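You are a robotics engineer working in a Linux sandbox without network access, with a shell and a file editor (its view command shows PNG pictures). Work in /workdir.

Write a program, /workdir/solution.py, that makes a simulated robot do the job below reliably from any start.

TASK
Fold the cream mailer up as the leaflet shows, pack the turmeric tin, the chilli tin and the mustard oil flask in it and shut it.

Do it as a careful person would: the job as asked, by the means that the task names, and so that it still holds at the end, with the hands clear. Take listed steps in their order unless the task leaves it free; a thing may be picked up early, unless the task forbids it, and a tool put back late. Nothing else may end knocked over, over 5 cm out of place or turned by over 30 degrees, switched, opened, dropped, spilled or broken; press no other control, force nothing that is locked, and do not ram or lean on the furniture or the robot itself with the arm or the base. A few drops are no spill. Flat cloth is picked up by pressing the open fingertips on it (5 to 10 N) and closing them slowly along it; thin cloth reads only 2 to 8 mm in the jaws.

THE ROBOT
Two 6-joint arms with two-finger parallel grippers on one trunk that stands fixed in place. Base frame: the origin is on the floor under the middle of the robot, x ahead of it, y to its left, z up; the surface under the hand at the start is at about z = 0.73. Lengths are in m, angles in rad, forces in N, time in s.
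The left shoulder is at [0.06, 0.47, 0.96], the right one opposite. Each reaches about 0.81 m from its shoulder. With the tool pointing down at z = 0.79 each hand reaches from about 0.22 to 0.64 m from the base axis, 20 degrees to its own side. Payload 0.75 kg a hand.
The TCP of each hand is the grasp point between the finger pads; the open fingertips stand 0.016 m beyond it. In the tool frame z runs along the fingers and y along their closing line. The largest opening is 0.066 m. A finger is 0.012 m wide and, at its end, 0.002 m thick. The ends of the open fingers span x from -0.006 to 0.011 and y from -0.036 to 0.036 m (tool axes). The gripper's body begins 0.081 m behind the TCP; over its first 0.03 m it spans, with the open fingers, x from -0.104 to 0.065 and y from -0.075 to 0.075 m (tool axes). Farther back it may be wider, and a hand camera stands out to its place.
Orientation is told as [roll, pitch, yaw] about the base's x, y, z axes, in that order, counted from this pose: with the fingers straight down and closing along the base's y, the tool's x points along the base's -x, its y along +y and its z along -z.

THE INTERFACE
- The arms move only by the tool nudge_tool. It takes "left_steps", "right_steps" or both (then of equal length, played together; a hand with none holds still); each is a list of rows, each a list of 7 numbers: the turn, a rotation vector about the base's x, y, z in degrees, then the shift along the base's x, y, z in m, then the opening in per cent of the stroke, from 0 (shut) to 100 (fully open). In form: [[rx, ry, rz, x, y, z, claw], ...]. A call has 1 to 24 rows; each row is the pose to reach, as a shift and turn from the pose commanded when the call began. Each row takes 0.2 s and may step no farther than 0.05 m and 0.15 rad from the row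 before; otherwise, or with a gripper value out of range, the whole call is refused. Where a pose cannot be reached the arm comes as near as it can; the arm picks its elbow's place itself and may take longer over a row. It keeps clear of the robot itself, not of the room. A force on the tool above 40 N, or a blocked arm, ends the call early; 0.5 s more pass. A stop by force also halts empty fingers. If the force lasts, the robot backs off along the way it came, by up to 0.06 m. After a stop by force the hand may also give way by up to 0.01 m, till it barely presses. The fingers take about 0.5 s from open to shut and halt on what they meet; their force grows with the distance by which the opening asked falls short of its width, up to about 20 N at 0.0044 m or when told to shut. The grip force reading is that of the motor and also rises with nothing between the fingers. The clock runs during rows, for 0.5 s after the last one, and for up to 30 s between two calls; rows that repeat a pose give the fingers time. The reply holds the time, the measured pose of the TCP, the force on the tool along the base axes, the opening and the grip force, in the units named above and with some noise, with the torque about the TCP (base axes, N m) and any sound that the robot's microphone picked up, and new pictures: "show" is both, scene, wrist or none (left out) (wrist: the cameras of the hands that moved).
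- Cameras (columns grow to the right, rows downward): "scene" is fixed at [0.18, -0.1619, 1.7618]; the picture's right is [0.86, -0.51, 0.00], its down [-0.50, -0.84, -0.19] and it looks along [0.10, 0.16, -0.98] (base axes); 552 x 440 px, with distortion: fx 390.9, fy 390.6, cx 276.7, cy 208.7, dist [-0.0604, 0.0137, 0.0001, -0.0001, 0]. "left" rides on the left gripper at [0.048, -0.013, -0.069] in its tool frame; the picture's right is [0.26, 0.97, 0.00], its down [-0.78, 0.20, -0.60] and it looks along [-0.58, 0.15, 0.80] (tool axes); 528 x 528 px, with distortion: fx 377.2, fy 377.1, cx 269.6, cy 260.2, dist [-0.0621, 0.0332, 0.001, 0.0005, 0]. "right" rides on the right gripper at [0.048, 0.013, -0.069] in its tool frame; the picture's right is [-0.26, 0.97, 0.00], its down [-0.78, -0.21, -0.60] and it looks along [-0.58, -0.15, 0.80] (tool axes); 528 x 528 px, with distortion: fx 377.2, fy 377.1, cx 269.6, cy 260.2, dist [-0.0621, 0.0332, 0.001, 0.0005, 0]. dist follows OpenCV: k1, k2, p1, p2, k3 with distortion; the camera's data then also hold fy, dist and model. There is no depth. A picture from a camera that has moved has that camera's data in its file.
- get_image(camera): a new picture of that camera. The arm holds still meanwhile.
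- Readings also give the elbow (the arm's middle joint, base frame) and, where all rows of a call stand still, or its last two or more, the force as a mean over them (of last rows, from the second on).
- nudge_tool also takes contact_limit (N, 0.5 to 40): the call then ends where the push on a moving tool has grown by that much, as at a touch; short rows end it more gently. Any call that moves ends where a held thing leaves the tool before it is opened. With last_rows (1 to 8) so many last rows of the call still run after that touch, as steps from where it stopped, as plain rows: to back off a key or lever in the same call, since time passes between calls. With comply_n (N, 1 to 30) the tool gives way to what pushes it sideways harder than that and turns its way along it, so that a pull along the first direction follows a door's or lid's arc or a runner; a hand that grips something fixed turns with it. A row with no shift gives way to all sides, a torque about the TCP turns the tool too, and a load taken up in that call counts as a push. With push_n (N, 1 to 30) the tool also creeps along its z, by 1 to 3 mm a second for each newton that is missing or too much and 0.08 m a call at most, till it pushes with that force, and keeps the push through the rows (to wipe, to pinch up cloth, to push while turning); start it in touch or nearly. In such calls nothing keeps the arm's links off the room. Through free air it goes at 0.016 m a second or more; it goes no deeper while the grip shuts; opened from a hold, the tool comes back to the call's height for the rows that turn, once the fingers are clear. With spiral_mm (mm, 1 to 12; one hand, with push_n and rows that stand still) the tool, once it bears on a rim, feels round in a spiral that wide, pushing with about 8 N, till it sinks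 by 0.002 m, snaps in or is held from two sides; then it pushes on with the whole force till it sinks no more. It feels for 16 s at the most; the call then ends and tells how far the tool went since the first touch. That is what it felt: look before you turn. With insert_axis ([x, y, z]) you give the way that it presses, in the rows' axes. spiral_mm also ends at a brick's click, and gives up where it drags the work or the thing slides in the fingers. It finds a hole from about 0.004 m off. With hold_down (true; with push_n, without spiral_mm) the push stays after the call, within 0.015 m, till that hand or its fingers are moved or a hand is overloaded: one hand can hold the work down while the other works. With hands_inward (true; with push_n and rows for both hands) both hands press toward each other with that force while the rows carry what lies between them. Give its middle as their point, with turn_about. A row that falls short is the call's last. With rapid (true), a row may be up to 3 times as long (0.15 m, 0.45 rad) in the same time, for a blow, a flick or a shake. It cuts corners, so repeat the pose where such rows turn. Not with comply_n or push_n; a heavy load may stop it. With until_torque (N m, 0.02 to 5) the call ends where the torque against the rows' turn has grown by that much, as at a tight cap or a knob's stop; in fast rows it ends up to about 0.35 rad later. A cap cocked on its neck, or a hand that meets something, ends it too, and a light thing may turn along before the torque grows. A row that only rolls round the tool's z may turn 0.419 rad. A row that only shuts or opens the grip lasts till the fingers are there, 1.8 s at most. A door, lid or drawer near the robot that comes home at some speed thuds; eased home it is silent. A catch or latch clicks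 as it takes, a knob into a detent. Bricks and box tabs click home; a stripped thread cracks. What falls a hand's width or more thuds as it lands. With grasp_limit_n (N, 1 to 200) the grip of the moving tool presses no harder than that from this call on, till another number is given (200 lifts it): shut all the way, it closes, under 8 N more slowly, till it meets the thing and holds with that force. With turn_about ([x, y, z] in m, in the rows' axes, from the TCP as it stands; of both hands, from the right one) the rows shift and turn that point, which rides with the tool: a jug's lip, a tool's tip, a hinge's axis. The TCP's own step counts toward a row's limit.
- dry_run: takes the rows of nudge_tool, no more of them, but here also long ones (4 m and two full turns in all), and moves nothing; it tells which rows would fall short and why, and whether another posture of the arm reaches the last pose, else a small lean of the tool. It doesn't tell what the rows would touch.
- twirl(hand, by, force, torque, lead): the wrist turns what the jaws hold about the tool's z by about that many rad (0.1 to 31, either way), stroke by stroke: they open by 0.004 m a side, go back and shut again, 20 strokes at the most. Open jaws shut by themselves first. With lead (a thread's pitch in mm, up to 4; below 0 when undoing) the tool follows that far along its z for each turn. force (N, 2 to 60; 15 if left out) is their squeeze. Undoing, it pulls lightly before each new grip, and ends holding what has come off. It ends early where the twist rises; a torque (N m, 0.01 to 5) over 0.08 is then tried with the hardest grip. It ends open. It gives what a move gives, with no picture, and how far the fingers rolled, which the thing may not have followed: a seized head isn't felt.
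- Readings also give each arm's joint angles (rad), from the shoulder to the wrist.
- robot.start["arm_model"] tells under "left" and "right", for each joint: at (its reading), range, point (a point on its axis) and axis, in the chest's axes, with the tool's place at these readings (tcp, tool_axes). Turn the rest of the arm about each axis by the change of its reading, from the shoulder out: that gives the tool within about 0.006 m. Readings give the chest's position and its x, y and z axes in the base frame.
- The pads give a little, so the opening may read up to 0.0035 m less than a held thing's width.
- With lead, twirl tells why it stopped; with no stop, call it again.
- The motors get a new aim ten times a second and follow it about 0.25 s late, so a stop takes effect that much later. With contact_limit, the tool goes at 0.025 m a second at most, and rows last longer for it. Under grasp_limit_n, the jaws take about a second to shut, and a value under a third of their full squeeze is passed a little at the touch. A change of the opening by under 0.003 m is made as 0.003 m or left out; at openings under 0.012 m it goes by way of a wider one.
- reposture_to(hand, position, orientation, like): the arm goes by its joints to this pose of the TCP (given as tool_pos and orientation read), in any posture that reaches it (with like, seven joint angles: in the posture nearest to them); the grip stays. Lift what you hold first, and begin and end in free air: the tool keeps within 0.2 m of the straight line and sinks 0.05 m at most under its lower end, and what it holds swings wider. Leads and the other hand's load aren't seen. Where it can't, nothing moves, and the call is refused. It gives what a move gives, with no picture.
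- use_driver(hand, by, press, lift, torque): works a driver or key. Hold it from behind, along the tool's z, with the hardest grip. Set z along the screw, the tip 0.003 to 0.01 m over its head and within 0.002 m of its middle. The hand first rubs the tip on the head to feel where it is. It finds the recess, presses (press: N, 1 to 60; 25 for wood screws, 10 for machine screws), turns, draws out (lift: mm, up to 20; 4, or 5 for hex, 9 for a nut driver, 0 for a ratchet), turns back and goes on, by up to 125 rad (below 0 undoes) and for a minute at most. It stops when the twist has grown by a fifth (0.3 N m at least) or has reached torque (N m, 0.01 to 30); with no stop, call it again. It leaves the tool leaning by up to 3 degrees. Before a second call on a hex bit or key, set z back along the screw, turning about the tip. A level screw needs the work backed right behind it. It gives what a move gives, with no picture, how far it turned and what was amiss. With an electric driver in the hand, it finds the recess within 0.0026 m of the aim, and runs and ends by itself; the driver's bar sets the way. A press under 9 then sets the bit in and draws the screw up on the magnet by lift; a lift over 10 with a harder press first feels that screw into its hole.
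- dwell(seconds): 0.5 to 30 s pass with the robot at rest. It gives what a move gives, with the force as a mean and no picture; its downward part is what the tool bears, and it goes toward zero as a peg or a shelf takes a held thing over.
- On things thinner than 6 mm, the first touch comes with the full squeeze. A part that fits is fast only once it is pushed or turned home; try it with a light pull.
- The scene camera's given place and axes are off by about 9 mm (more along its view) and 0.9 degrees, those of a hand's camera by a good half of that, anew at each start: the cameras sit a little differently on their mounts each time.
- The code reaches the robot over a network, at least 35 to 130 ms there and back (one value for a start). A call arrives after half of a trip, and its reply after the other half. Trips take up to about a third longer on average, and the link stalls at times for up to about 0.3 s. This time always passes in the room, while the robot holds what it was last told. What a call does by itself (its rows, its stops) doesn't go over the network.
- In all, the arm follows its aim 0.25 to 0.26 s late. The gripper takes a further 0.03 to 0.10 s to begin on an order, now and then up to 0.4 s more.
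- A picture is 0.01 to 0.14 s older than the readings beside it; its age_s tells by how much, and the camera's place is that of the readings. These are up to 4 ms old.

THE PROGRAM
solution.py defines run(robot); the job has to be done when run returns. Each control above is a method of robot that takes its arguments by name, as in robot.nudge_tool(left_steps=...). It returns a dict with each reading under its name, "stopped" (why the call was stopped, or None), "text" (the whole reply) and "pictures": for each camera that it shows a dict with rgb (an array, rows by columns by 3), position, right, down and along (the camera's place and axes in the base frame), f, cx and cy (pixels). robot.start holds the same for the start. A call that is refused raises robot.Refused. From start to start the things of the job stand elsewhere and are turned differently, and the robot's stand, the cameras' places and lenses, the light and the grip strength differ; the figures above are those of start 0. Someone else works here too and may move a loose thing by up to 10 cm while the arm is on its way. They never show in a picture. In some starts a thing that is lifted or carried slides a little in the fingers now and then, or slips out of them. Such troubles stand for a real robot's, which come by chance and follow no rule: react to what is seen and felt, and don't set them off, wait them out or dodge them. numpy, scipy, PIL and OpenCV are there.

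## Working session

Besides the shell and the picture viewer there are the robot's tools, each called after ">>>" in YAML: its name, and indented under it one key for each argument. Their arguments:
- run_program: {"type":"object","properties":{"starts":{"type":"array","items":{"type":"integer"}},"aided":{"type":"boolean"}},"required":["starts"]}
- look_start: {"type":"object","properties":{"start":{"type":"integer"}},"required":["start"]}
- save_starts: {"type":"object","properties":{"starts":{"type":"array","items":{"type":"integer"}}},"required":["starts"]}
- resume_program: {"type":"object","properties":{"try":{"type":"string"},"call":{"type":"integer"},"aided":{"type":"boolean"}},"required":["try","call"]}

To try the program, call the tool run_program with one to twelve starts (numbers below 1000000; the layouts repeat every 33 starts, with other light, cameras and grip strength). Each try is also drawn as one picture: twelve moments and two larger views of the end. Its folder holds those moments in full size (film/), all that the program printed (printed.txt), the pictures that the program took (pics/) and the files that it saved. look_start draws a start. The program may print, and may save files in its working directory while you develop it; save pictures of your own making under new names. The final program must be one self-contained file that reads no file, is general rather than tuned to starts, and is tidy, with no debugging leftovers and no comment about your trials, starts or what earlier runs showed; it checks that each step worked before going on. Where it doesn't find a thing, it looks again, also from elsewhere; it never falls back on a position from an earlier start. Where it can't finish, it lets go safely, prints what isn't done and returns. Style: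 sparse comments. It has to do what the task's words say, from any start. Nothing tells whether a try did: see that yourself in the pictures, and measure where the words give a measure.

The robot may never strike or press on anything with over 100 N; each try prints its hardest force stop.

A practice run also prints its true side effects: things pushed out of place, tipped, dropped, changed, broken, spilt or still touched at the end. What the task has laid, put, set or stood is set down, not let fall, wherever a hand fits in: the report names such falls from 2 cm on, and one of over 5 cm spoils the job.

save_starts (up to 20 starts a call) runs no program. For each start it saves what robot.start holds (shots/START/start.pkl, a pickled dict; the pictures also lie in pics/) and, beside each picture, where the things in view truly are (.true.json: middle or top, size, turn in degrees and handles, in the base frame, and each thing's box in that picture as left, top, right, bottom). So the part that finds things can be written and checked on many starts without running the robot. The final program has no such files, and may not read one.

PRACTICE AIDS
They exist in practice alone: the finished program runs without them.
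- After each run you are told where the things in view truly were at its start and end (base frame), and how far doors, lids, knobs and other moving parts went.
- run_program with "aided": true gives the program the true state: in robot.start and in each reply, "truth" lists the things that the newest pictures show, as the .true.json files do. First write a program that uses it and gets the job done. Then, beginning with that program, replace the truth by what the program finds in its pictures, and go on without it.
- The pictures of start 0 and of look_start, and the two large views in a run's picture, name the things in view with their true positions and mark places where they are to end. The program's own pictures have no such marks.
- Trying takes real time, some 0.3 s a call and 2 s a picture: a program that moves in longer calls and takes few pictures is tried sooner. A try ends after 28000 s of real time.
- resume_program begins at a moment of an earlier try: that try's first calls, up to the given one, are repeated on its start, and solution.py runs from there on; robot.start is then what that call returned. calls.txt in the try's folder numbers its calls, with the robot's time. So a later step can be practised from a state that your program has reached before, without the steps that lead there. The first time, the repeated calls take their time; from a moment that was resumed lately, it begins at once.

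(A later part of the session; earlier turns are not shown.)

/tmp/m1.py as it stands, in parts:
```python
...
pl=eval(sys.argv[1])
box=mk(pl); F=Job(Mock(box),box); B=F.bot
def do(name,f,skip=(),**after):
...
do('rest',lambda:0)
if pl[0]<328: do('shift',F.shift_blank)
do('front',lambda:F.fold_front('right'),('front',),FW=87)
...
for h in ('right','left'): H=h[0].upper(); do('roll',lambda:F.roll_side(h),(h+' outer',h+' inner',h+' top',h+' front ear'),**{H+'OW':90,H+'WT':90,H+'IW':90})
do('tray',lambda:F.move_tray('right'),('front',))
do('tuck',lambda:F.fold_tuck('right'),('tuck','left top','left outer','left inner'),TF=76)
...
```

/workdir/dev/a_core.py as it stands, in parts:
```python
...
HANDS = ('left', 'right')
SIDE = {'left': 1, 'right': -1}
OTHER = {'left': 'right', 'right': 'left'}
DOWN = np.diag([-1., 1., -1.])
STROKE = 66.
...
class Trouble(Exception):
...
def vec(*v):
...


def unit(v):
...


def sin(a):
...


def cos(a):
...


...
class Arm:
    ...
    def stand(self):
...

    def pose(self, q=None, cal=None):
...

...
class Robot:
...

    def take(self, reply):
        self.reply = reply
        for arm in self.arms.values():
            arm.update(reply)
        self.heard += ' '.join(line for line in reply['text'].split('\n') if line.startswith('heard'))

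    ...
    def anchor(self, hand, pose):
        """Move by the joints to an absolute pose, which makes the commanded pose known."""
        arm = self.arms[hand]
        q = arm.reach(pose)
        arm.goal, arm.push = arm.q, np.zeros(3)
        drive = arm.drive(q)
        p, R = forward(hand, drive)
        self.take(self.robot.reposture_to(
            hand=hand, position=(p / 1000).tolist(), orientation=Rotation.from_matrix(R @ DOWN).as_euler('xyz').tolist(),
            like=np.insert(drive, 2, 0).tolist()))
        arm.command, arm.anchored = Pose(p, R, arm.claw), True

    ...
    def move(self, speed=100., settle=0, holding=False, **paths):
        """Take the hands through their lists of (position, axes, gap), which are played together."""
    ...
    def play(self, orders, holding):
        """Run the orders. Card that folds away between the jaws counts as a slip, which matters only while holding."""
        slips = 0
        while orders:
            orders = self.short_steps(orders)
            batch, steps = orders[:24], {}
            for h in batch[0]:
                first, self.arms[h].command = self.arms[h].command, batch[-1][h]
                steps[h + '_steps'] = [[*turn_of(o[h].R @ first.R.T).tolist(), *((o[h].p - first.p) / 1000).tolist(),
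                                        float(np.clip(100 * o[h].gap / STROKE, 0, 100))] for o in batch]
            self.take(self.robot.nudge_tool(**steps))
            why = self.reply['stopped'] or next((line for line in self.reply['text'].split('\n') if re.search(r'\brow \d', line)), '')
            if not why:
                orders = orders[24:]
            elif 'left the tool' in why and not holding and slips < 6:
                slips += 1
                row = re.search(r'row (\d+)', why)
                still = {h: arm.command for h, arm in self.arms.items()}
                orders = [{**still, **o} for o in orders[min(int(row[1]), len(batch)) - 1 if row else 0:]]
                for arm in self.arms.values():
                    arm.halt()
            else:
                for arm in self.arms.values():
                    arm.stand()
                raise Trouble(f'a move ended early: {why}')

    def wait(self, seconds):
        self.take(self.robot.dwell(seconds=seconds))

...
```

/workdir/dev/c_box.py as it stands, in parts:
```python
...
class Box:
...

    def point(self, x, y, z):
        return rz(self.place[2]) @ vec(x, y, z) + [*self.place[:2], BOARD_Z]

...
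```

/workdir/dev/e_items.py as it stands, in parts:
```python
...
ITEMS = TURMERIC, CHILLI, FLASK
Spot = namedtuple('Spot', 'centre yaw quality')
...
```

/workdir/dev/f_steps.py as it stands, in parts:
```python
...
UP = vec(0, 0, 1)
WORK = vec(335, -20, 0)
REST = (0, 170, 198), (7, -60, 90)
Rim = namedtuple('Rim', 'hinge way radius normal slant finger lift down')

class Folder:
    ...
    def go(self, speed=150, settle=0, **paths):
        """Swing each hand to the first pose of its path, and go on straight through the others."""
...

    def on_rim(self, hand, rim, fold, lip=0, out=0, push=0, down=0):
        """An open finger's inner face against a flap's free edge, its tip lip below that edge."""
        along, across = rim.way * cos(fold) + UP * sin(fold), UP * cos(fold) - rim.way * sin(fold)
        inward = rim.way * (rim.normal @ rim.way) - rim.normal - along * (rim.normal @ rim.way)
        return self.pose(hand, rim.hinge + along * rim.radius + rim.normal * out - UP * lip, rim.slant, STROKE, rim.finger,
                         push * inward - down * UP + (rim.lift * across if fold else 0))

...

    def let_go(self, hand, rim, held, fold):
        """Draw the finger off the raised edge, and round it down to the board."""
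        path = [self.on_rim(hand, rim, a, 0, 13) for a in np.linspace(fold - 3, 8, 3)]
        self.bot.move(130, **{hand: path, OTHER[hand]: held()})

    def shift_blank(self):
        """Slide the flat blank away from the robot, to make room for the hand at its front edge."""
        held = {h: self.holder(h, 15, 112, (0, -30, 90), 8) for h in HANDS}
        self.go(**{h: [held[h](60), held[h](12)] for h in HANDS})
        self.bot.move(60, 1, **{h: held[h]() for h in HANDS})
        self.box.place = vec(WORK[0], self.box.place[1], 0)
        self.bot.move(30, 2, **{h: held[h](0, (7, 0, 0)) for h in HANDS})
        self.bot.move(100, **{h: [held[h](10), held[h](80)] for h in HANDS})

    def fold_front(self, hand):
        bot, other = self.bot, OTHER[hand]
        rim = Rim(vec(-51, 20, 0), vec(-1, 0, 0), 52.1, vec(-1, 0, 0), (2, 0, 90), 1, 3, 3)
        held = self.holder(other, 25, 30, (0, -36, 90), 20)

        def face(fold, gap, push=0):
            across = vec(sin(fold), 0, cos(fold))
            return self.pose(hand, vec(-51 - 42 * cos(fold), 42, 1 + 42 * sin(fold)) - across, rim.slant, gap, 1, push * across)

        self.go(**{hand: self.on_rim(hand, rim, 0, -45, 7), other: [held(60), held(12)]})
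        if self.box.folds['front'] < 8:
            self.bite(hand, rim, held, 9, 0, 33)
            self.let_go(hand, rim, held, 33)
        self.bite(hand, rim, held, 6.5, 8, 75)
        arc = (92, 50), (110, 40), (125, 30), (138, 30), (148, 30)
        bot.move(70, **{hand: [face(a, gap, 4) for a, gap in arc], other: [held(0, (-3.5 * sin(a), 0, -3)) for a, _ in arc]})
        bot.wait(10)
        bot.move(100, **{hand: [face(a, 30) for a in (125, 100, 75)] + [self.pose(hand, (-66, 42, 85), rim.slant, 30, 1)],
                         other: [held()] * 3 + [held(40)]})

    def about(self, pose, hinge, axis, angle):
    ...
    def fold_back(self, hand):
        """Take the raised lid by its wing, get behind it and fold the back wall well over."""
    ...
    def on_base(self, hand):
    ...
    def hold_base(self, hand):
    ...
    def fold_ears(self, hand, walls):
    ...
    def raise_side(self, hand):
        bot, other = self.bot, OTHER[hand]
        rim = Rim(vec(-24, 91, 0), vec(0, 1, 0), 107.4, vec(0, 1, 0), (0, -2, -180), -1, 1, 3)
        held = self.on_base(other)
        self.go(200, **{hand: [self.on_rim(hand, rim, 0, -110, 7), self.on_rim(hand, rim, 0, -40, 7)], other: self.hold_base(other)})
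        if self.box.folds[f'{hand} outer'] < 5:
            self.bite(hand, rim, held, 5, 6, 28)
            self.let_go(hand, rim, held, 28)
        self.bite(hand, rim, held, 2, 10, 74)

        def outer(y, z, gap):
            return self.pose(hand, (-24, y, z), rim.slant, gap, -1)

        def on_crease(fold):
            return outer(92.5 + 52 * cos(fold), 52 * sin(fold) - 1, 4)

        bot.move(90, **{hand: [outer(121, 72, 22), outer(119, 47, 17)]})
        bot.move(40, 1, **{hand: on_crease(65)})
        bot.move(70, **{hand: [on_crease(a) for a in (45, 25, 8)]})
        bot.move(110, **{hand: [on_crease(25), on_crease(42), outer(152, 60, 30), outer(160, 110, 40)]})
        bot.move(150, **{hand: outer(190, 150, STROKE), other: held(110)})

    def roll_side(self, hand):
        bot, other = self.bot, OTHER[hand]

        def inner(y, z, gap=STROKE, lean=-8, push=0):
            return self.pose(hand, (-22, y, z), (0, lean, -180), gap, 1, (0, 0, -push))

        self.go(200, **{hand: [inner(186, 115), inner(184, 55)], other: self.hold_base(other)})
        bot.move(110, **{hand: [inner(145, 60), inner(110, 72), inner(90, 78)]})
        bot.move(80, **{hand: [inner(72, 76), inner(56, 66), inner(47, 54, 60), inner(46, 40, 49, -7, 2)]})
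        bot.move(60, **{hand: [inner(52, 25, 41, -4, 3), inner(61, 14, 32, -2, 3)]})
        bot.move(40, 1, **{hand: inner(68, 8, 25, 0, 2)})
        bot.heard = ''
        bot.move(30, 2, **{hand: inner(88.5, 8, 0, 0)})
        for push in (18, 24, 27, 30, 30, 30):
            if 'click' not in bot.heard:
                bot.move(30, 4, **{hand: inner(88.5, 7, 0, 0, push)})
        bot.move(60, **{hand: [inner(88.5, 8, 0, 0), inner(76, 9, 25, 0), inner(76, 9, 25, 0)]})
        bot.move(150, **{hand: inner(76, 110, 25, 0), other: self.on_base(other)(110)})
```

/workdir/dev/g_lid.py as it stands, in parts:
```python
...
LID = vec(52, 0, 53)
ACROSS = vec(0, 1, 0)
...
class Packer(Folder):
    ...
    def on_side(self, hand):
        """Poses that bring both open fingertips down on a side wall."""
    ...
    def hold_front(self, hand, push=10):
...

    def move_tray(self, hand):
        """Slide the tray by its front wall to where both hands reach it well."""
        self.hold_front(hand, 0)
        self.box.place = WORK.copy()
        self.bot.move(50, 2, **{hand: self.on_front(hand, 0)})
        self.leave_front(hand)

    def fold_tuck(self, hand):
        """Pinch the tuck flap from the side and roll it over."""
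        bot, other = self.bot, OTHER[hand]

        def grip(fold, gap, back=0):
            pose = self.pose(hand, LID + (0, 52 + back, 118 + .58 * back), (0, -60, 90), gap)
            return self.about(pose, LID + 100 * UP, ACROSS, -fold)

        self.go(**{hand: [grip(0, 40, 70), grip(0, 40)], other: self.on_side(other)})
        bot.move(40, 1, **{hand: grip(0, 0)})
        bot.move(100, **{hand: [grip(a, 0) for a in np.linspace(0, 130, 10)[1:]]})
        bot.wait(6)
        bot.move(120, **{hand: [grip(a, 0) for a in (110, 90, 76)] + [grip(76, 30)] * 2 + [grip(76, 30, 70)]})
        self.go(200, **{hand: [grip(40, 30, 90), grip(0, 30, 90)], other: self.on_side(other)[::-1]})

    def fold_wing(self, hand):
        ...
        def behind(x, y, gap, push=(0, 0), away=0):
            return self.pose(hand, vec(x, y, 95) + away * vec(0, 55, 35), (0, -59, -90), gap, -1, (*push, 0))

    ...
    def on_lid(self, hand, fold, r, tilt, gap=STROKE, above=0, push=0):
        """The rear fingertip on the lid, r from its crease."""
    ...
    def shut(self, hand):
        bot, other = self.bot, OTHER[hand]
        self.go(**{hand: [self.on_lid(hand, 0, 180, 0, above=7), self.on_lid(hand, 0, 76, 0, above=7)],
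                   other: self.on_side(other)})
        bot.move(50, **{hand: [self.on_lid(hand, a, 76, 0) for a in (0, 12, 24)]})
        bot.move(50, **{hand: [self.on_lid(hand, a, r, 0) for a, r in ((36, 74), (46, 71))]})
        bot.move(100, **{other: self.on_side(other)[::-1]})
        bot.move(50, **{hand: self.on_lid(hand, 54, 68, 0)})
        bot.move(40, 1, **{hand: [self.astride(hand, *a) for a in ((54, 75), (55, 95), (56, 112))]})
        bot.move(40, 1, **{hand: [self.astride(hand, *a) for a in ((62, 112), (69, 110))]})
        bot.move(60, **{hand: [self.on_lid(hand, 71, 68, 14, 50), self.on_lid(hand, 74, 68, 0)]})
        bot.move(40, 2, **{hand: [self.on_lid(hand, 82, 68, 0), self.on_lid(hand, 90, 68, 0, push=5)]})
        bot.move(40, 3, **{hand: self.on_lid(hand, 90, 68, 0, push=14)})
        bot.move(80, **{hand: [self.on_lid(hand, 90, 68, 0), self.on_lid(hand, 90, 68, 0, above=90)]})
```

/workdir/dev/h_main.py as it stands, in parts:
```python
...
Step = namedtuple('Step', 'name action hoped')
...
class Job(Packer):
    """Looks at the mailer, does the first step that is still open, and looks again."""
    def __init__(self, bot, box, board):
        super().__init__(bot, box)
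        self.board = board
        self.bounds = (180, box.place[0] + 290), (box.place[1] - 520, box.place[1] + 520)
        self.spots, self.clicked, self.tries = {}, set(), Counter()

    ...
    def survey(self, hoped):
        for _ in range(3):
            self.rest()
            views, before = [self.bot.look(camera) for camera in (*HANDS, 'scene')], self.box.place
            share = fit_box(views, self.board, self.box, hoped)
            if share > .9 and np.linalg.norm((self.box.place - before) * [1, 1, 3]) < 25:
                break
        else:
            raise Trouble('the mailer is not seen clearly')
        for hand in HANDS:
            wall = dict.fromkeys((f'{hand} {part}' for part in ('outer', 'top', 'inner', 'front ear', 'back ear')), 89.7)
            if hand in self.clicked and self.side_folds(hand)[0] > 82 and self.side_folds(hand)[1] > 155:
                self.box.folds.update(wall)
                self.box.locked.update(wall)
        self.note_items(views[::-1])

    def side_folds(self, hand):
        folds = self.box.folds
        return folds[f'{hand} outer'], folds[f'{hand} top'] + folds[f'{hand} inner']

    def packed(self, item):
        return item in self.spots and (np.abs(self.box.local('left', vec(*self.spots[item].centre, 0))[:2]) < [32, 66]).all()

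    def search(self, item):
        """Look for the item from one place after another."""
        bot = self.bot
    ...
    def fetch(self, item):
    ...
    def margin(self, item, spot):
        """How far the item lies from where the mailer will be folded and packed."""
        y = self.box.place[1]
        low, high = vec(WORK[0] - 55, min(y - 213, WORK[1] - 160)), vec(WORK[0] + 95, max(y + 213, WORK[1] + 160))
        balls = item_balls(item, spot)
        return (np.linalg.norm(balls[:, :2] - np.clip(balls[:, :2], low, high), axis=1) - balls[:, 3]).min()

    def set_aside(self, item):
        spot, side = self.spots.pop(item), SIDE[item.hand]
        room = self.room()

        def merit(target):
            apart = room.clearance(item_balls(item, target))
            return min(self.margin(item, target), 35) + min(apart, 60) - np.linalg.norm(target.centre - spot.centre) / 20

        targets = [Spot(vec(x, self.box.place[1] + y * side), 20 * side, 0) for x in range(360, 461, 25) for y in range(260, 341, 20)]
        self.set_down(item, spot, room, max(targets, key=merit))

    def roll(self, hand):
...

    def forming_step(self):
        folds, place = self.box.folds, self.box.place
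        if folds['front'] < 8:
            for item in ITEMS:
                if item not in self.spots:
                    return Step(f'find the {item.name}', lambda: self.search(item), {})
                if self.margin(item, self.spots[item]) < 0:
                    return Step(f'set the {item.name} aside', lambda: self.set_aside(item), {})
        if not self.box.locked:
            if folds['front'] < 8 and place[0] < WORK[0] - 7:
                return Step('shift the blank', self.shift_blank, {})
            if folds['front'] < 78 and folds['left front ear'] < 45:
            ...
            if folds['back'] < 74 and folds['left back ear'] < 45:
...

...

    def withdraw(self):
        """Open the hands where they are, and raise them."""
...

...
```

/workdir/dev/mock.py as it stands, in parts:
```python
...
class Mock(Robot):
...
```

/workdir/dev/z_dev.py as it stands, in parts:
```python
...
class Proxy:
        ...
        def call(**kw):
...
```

```bash
cd /workdir; cat /tmp/o1.txt | head -8; python3 - <<'E'
s=open('dev/f_steps.py').read()
old=s[s.index("    def on_rim("):s.index("    def let_go")]
new='''    def on_rim(self, hand, rim, fold, lip=0, out=0, push=0, down=0, lift=0):
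        """An open finger's inner face against a flap's free edge, its tip lip below that edge."""
        along, across = rim.way * cos(fold) + UP * sin(fold), UP * cos(fold) - rim.way * sin(fold)
        return self.pose(hand, rim.hinge + along * rim.radius + rim.way * out - UP * lip, rim.slant, STROKE, rim.finger,
                         lift * across - push * along - down * UP)

    def bite(self, hand, rim, held, push, lip, top, rest=0):
        """Raise a flap from the angle at which it rests, by friction on its edge."""
        bot, other = self.bot, OTHER[hand]
        least = 60 * lip / rim.radius
        start, down = ((rest, lip), 0) if rest > least + 2 else ((0, 0), 3)

        def edge(*args, **more):
            return self.on_rim(hand, rim, *args, **more)

        def braced(force):
            return held(0, .7 * force * rim.way * [1, -1, 1])

        bot.move(80, **{hand: [edge(start[0], -6, 7), edge(*start, 6, down=down)], other: held()})
        ramp = np.linspace(0, push, 2 + int(push / 3))
        bot.move(30, 1, **{hand: [edge(*start, push=f, down=down) for f in ramp], other: [braced(f) for f in ramp]})
        folds = np.linspace(max(least, start[0]), top, 2 + int(top / 14))
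        easing = push * np.clip((62 - folds) / 25, 0, 1)
        bot.move(60 + rim.radius / 2, **{hand: [edge(a, lip - 1, push=f, lift=rim.lift) for a, f in zip(folds, easing)],
                                         other: [braced(f) for f in easing]})

'''
s=s.replace(old,new)
s=s.replace("Rim = namedtuple('Rim', 'hinge way radius normal slant finger lift down')","Rim = namedtuple('Rim', 'hinge way radius slant finger lift')")
s=s.replace("52.1, vec(-1, 0, 0), (2, 0, 90), 1, 3, 3)","52.1, (2, 0, 90), 1, 3)")
s=s.replace("[self.on_rim(hand, rim, a, 0, 13) for a in","[self.on_rim(hand, rim, a, 0, 13, lift=rim.lift) for a in")
s=s.replace('''        self.go(**{hand: self.on_rim(hand, rim, 0, -45, 7), other: [held(60), held(12)]})
        if self.box.folds['front'] < 8:
            self.bite(hand, rim, held, 9, 0, 33)
            self.let_go(hand, rim, held, 33)
        self.bite(hand, rim, held, 6.5, 8, 75)
''','''        rest = min(self.box.folds['front'], 75)
        self.go(**{hand: self.on_rim(hand, rim, rest, -45, 7), other: [held(60), held(12)]})
        if rest < 8:
            self.bite(hand, rim, held, 9, 0, 33)
            self.let_go(hand, rim, held, 33)
        self.bite(hand, rim, held, 6.5 if rest < 30 else 2, 8, 75, rest)
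''')
old=s[s.index("        rim = Rim(vec(-24, 91, 0)"):s.index("        def outer(y, z, gap):")]
new='''        out, up = self.box.side_edge(hand)
        rest = np.arctan2(up, out) / D
        rim = Rim(vec(-24, 91, 0), vec(0, 1, 0), np.hypot(out, up), (0, -2, -180), -1, 1)
        held = self.on_base(other)
        self.go(200, **{hand: [self.on_rim(hand, rim, rest, lip, 7) for lip in (up - 110, -40)], other: self.hold_base(other)})
        if rest < 5:
            self.bite(hand, rim, held, 5, 6, 28)
            self.let_go(hand, rim, held, 28)
        self.bite(hand, rim, held, 2.5, 11, 74, rest)

'''
s=s.replace(old,new)
s=s.replace('''        self.go(200, **{hand: [inner(186, 115), inner(184, 55)], other''','''        bot.heard = ''
        self.go(200, **{hand: [inner(186, 115), inner(184, 55)], other''').replace('''        bot.heard = ''
        bot.move(30, 2, **{hand: inner(88.5''','''        bot.move(30, 2, **{hand: inner(88.5''')
s=s.replace('''    def shift_blank(self):
        """Slide the flat blank away from the robot, to make room for the hand at its front edge."""
''','''    def shift_blank(self, target):
        """Slide the flat blank under two fingertips."""
''')
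s=s.replace('''        self.box.place = vec(WORK[0], self.box.place[1], 0)
        self.bot.move(30, 2, **{h: held[h](0, (7, 0, 0)) for h in HANDS})
''','''        x, y = 7 * unit((target - self.box.place)[:2])
        self.box.place = target.copy()
        self.bot.move(30, 2, **{h: held[h](0, (x, y * SIDE[h], 0)) for h in HANDS})
''')
open('dev/f_steps.py','w').write(s)

s=open('dev/c_box.py').read()
s=s.replace('''    def point(self, x, y, z):''','''    def side_folds(self, hand):
        return self.folds[f'{hand} outer'], self.folds[f'{hand} top'] + self.folds[f'{hand} inner']

    def side_edge(self, hand):
        """How far out from its crease, and how high, the free edge of a side wall is."""
        angles = np.cumsum([self.folds[f'{hand} {part}'] for part in ('outer', 'top', 'inner')])
        return cos(angles) @ [52, 5, 50.4], sin(angles) @ [52, 5, 50.4]

    def point(self, x, y, z):''')
open('dev/c_box.py','w').write(s)

s=open('dev/g_lid.py').read()
s=s.replace('''    def move_tray(self, hand):
        """Slide the tray by its front wall to where both hands reach it well."""
        self.hold_front(hand, 0)
        self.box.place = WORK.copy()''','''    def move_tray(self, hand, target):
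        """Slide the mailer by its front wall."""
        self.hold_front(hand, 0)
        self.box.place = target.copy()''')
old=s[s.index("        self.go(**{hand: [self.on_lid(hand, 0, 180"):s.index("        bot.move(100, **{other: self.on_side(other)[::-1]})")]
new='''        rest = np.clip(self.box.folds['lid'], 0, 46)
        arc = [(rest, 76)] + [(a, r) for a, r in ((12, 76), (24, 76), (36, 74), (46, 71)) if a > rest]
        start = self.on_lid(hand, rest, 76, 0, above=7)
        self.go(**{hand: [start._replace(p=start.p + 104 * UP), start], other: self.on_side(other)})
        bot.move(50, **{hand: [self.on_lid(hand, a, r, 0) for a, r in arc]})
'''
s=s.replace(old,new)
s=s.replace('''    def fold_tuck(self, hand):''','''    def with_lid(self, pose):
        """A pose that is meant for the upright lid, carried along with the lid if that leans."""
        lid = self.box.folds['lid']
        return self.about(pose, LID, ACROSS, -lid) if lid > 6 else pose

    def fold_tuck(self, hand):''')
s=s.replace("return self.about(pose, LID + 100 * UP, ACROSS, -fold)","return self.with_lid(self.about(pose, LID + 100 * UP, ACROSS, -fold))")
s=s.replace("return self.pose(hand, vec(x, y, 95) + away * vec(0, 55, 35), (0, -59, -90), gap, -1, (*push, 0))","return self.with_lid(self.pose(hand, vec(x, y, 95) + away * vec(0, 55, 35), (0, -59, -90), gap, -1, (*push, 0)))")
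s=s.replace('''        self.go(**{hand: [grip(0, 40, 70), grip(0, 40)], other: self.on_side(other)})
        bot.move(40, 1, **{hand: grip(0, 0)})
        bot.move(100, **{hand: [grip(a, 0) for a in np.linspace(0, 130, 10)[1:]]})
''','''        rest = max(self.box.folds['tuck'], 0)
        self.go(**{hand: [grip(0, 40, 90), grip(rest, 40, 70), grip(rest, 40)], other: self.on_side(other)})
        bot.move(40, 1, **{hand: grip(rest, 0)})
        bot.move(100, **{hand: [grip(a, 0) for a in np.linspace(rest, 130, 10)[1:]]})
''')
open('dev/g_lid.py','w').write(s)

s=open('dev/h_main.py').read()
s=s.replace('''    def side_folds(self, hand):
        folds = self.box.folds
        return folds[f'{hand} outer'], folds[f'{hand} top'] + folds[f'{hand} inner']

''','')
s=s.replace("if hand in self.clicked and self.side_folds(hand)[0] > 82 and self.side_folds(hand)[1] > 155:","""outer, rolled = self.box.side_folds(hand)
            if outer > 80 and rolled > 155 and (hand in self.clicked or self.tries[f'roll the {hand} side'] >= 3):""")
s=s.replace("share > .9 and","share > .8 and")
s=s.replace("        self.board = board\n","        self.board, self.home = board, vec(WORK[0], box.place[1], 0)\n")
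s=s.replace("        y = self.box.place[1]\n        low","        y = self.home[1]\n        low")
s=s.replace("Spot(vec(x, self.box.place[1] + y * side)","Spot(vec(x, self.home[1] + y * side)")
old=s[s.index("    def forming_step"):s.index("    def withdraw")]
new='''    def astray(self, target, slack):
        return np.linalg.norm((self.box.place - target) * [1, 1, 4]) > slack

    def forming_step(self):
        box, folds = self.box, self.box.folds
        loose = [hand for hand in ('right', 'left') if f'{hand} outer' not in box.locked]
        eared = max(folds[f'{hand} {wall} ear'] for hand in HANDS for wall in ('front', 'back')) > 45
        if not loose:
            return None
        if folds['front'] < 8:
            for item in ITEMS:
                if item not in self.spots:
                    return Step(f'find the {item.name}', lambda: self.search(item), {})
                if self.margin(item, self.spots[item]) < 0:
                    return Step(f'set the {item.name} aside', lambda: self.set_aside(item), {})
            if box.place[0] < WORK[0] - 7 or self.astray(self.home + [30, 0, 0], 50):
                return Step('shift the blank', lambda: self.shift_blank(self.home), {})
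        if folds['front'] < 78 and not eared:
            return Step('fold the front wall', lambda: self.fold_front('right'), {'front': 87})
        if self.astray(self.home, 30 if folds['back'] > 15 else 80):
            return Step('move the mailer back', lambda: self.move_tray('right', self.home), {})
        if folds['back'] < 74 and not eared:
            return Step('fold the back wall', lambda: self.fold_back('right'), {'back': 85})
        for hand in loose:
            walls = [wall for wall in ('front', 'back') if folds[f'{hand} {wall} ear'] < 68]
            if walls and folds[f'{hand} outer'] < 15:
                return Step(f'fold the {hand} ears', lambda: self.fold_ears(hand, walls), {f'{hand} {wall} ear': 90 for wall in walls})
        for hand in loose[::-1]:
            out, up = box.side_edge(hand)
            if out > 60 and up < 60:
                return Step(f'raise the {hand} side', lambda: self.raise_side(hand), {f'{hand} outer': 27, f'{hand} top': 38})
        hand = loose[0]
        return Step(f'roll the {hand} side', lambda: self.roll(hand), {f'{hand} {part}': 90 for part in ('outer', 'top', 'inner')})

    def closing_step(self):
        folds = self.box.folds
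        if folds['lid'] > 85:
            return None
        if self.astray(WORK, 24) and folds['lid'] < 30:
            return Step('move the tray', lambda: self.move_tray('right', WORK), {})
        if folds['lid'] < 30:
            for item in ITEMS:
                if not self.packed(item):
                    return Step(f'pack the {item.name}', lambda: self.fetch(item), {})
            if folds['tuck'] < 58:
                return Step('fold the tuck flap', lambda: self.fold_tuck('right'), {'tuck': 76})
            for hand in ('right', 'left'):
                if folds[f'{hand} wing'] < 83:
                    return Step(f'fold the {hand} wing', lambda: self.fold_wing(hand), {f'{hand} wing': 93})
        return Step('shut the lid', lambda: self.shut('left'), {'lid': 90, 'tuck': 89})

'''
s=s.replace(old,new)
open('dev/h_main.py','w').write(s)

s=open('dev/a_core.py').read()
s=s.replace('''    def take(self, reply):
        self.reply = reply
''','''    def call(self, control, **arguments):
        try:
            self.take(getattr(self.robot, control)(**arguments))
        except self.robot.Refused as refusal:
            for arm in self.arms.values():
                arm.stand()
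            raise Trouble(f'the robot refused a move: {refusal}')

    def take(self, reply):
        self.reply = reply
''')
s=s.replace('''        self.take(self.robot.reposture_to(
            hand=hand, position=(p / 1000).tolist(), orientation=Rotation.from_matrix(R @ DOWN).as_euler('xyz').tolist(),
            like=np.insert(drive, 2, 0).tolist()))''','''        self.call('reposture_to', hand=hand, position=(p / 1000).tolist(), like=np.insert(drive, 2, 0).tolist(),
                  orientation=Rotation.from_matrix(R @ DOWN).as_euler('xyz').tolist())''')
s=s.replace("self.take(self.robot.nudge_tool(**steps))","self.call('nudge_tool', **steps)").replace("self.take(self.robot.dwell(seconds=seconds))","self.call('dwell', seconds=seconds)")
open('dev/a_core.py','w').write(s)
s=open('/tmp/m1.py').read()
s=s.replace("Job(Mock(box),box)","Job(Mock(box),box,None)").replace("F.shift_blank)","lambda:F.shift_blank(F.home))").replace("F.move_tray('right')","F.move_tray('right',WORK)")
open('/tmp/m1.py','w').write(s)
E
python3 /tmp/m1.py "(298,-70,0)" 2>&1 | grep -E "TROUBLE|LEANED|Error|error|line|==" | tr '\n' ' '; sh dev/mk.sh full
```

```text
054 44 find the turmeric  1.3s 1.00 [ 0. -0.  0.] TRUTH  OLD 
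054 59 fold the front wal 2.2s 1.00 [ 0. -0.  0.] TRUTH RFE7 LFE8 OLD 
054 78 fold the back wall 3.4s 1.00 [-0.  0. -0.] TRUTH RFE8 LFE8 OLD F39
054 96 fold the front wal 2.7s 0.77 [31.8  4.3 -2.1] TRUTH RFE9 F12 LFE9 OLD F58 B85 L-119 LO-4 LT-4 RO-3 RT-4
054 109 fold the front wal 2.2s 0.99 [-0.  0.  0.] TRUTH RFE6 LFE8 OLD 
054 118 fold the back wall 3.3s 1.00 [-0.  0. -0.] TRUTH RFE5 LFE7 OLD 
054 130 fold the back wall 3.3s 1.00 [0. 0. 0.] TRUTH RFE6 OLD 
054 145 fold the right ear 3.1s 1.00 [-0.  0. -0.] TRUTH  OLD 
== rest == shift == front == back == ears == ears == raise == raise == roll == roll == tray == tuck == wing == wing == shut 
```

```bash
cd /workdir; wc -l dev/[a-h]_*.py dev/z_dev.py; cat dev/mk.sh; ls runs | tail -8
```

```text
  526 dev/a_core.py
   70 dev/b_cal.py
   75 dev/c_box.py
  250 dev/d_see.py
   56 dev/e_items.py
  230 dev/f_steps.py
  220 dev/g_lid.py
  177 dev/h_main.py
  111 dev/z_dev.py
 1715 total
cd /workdir; cat dev/[a-h]_*.py dev/z_dev.py dev/$1.py > solution.py; python3 -m py_compile solution.py
049_start0
050_start0
051_start0
052_start0
052_start3
053_start0
054_start14
054_start3
```

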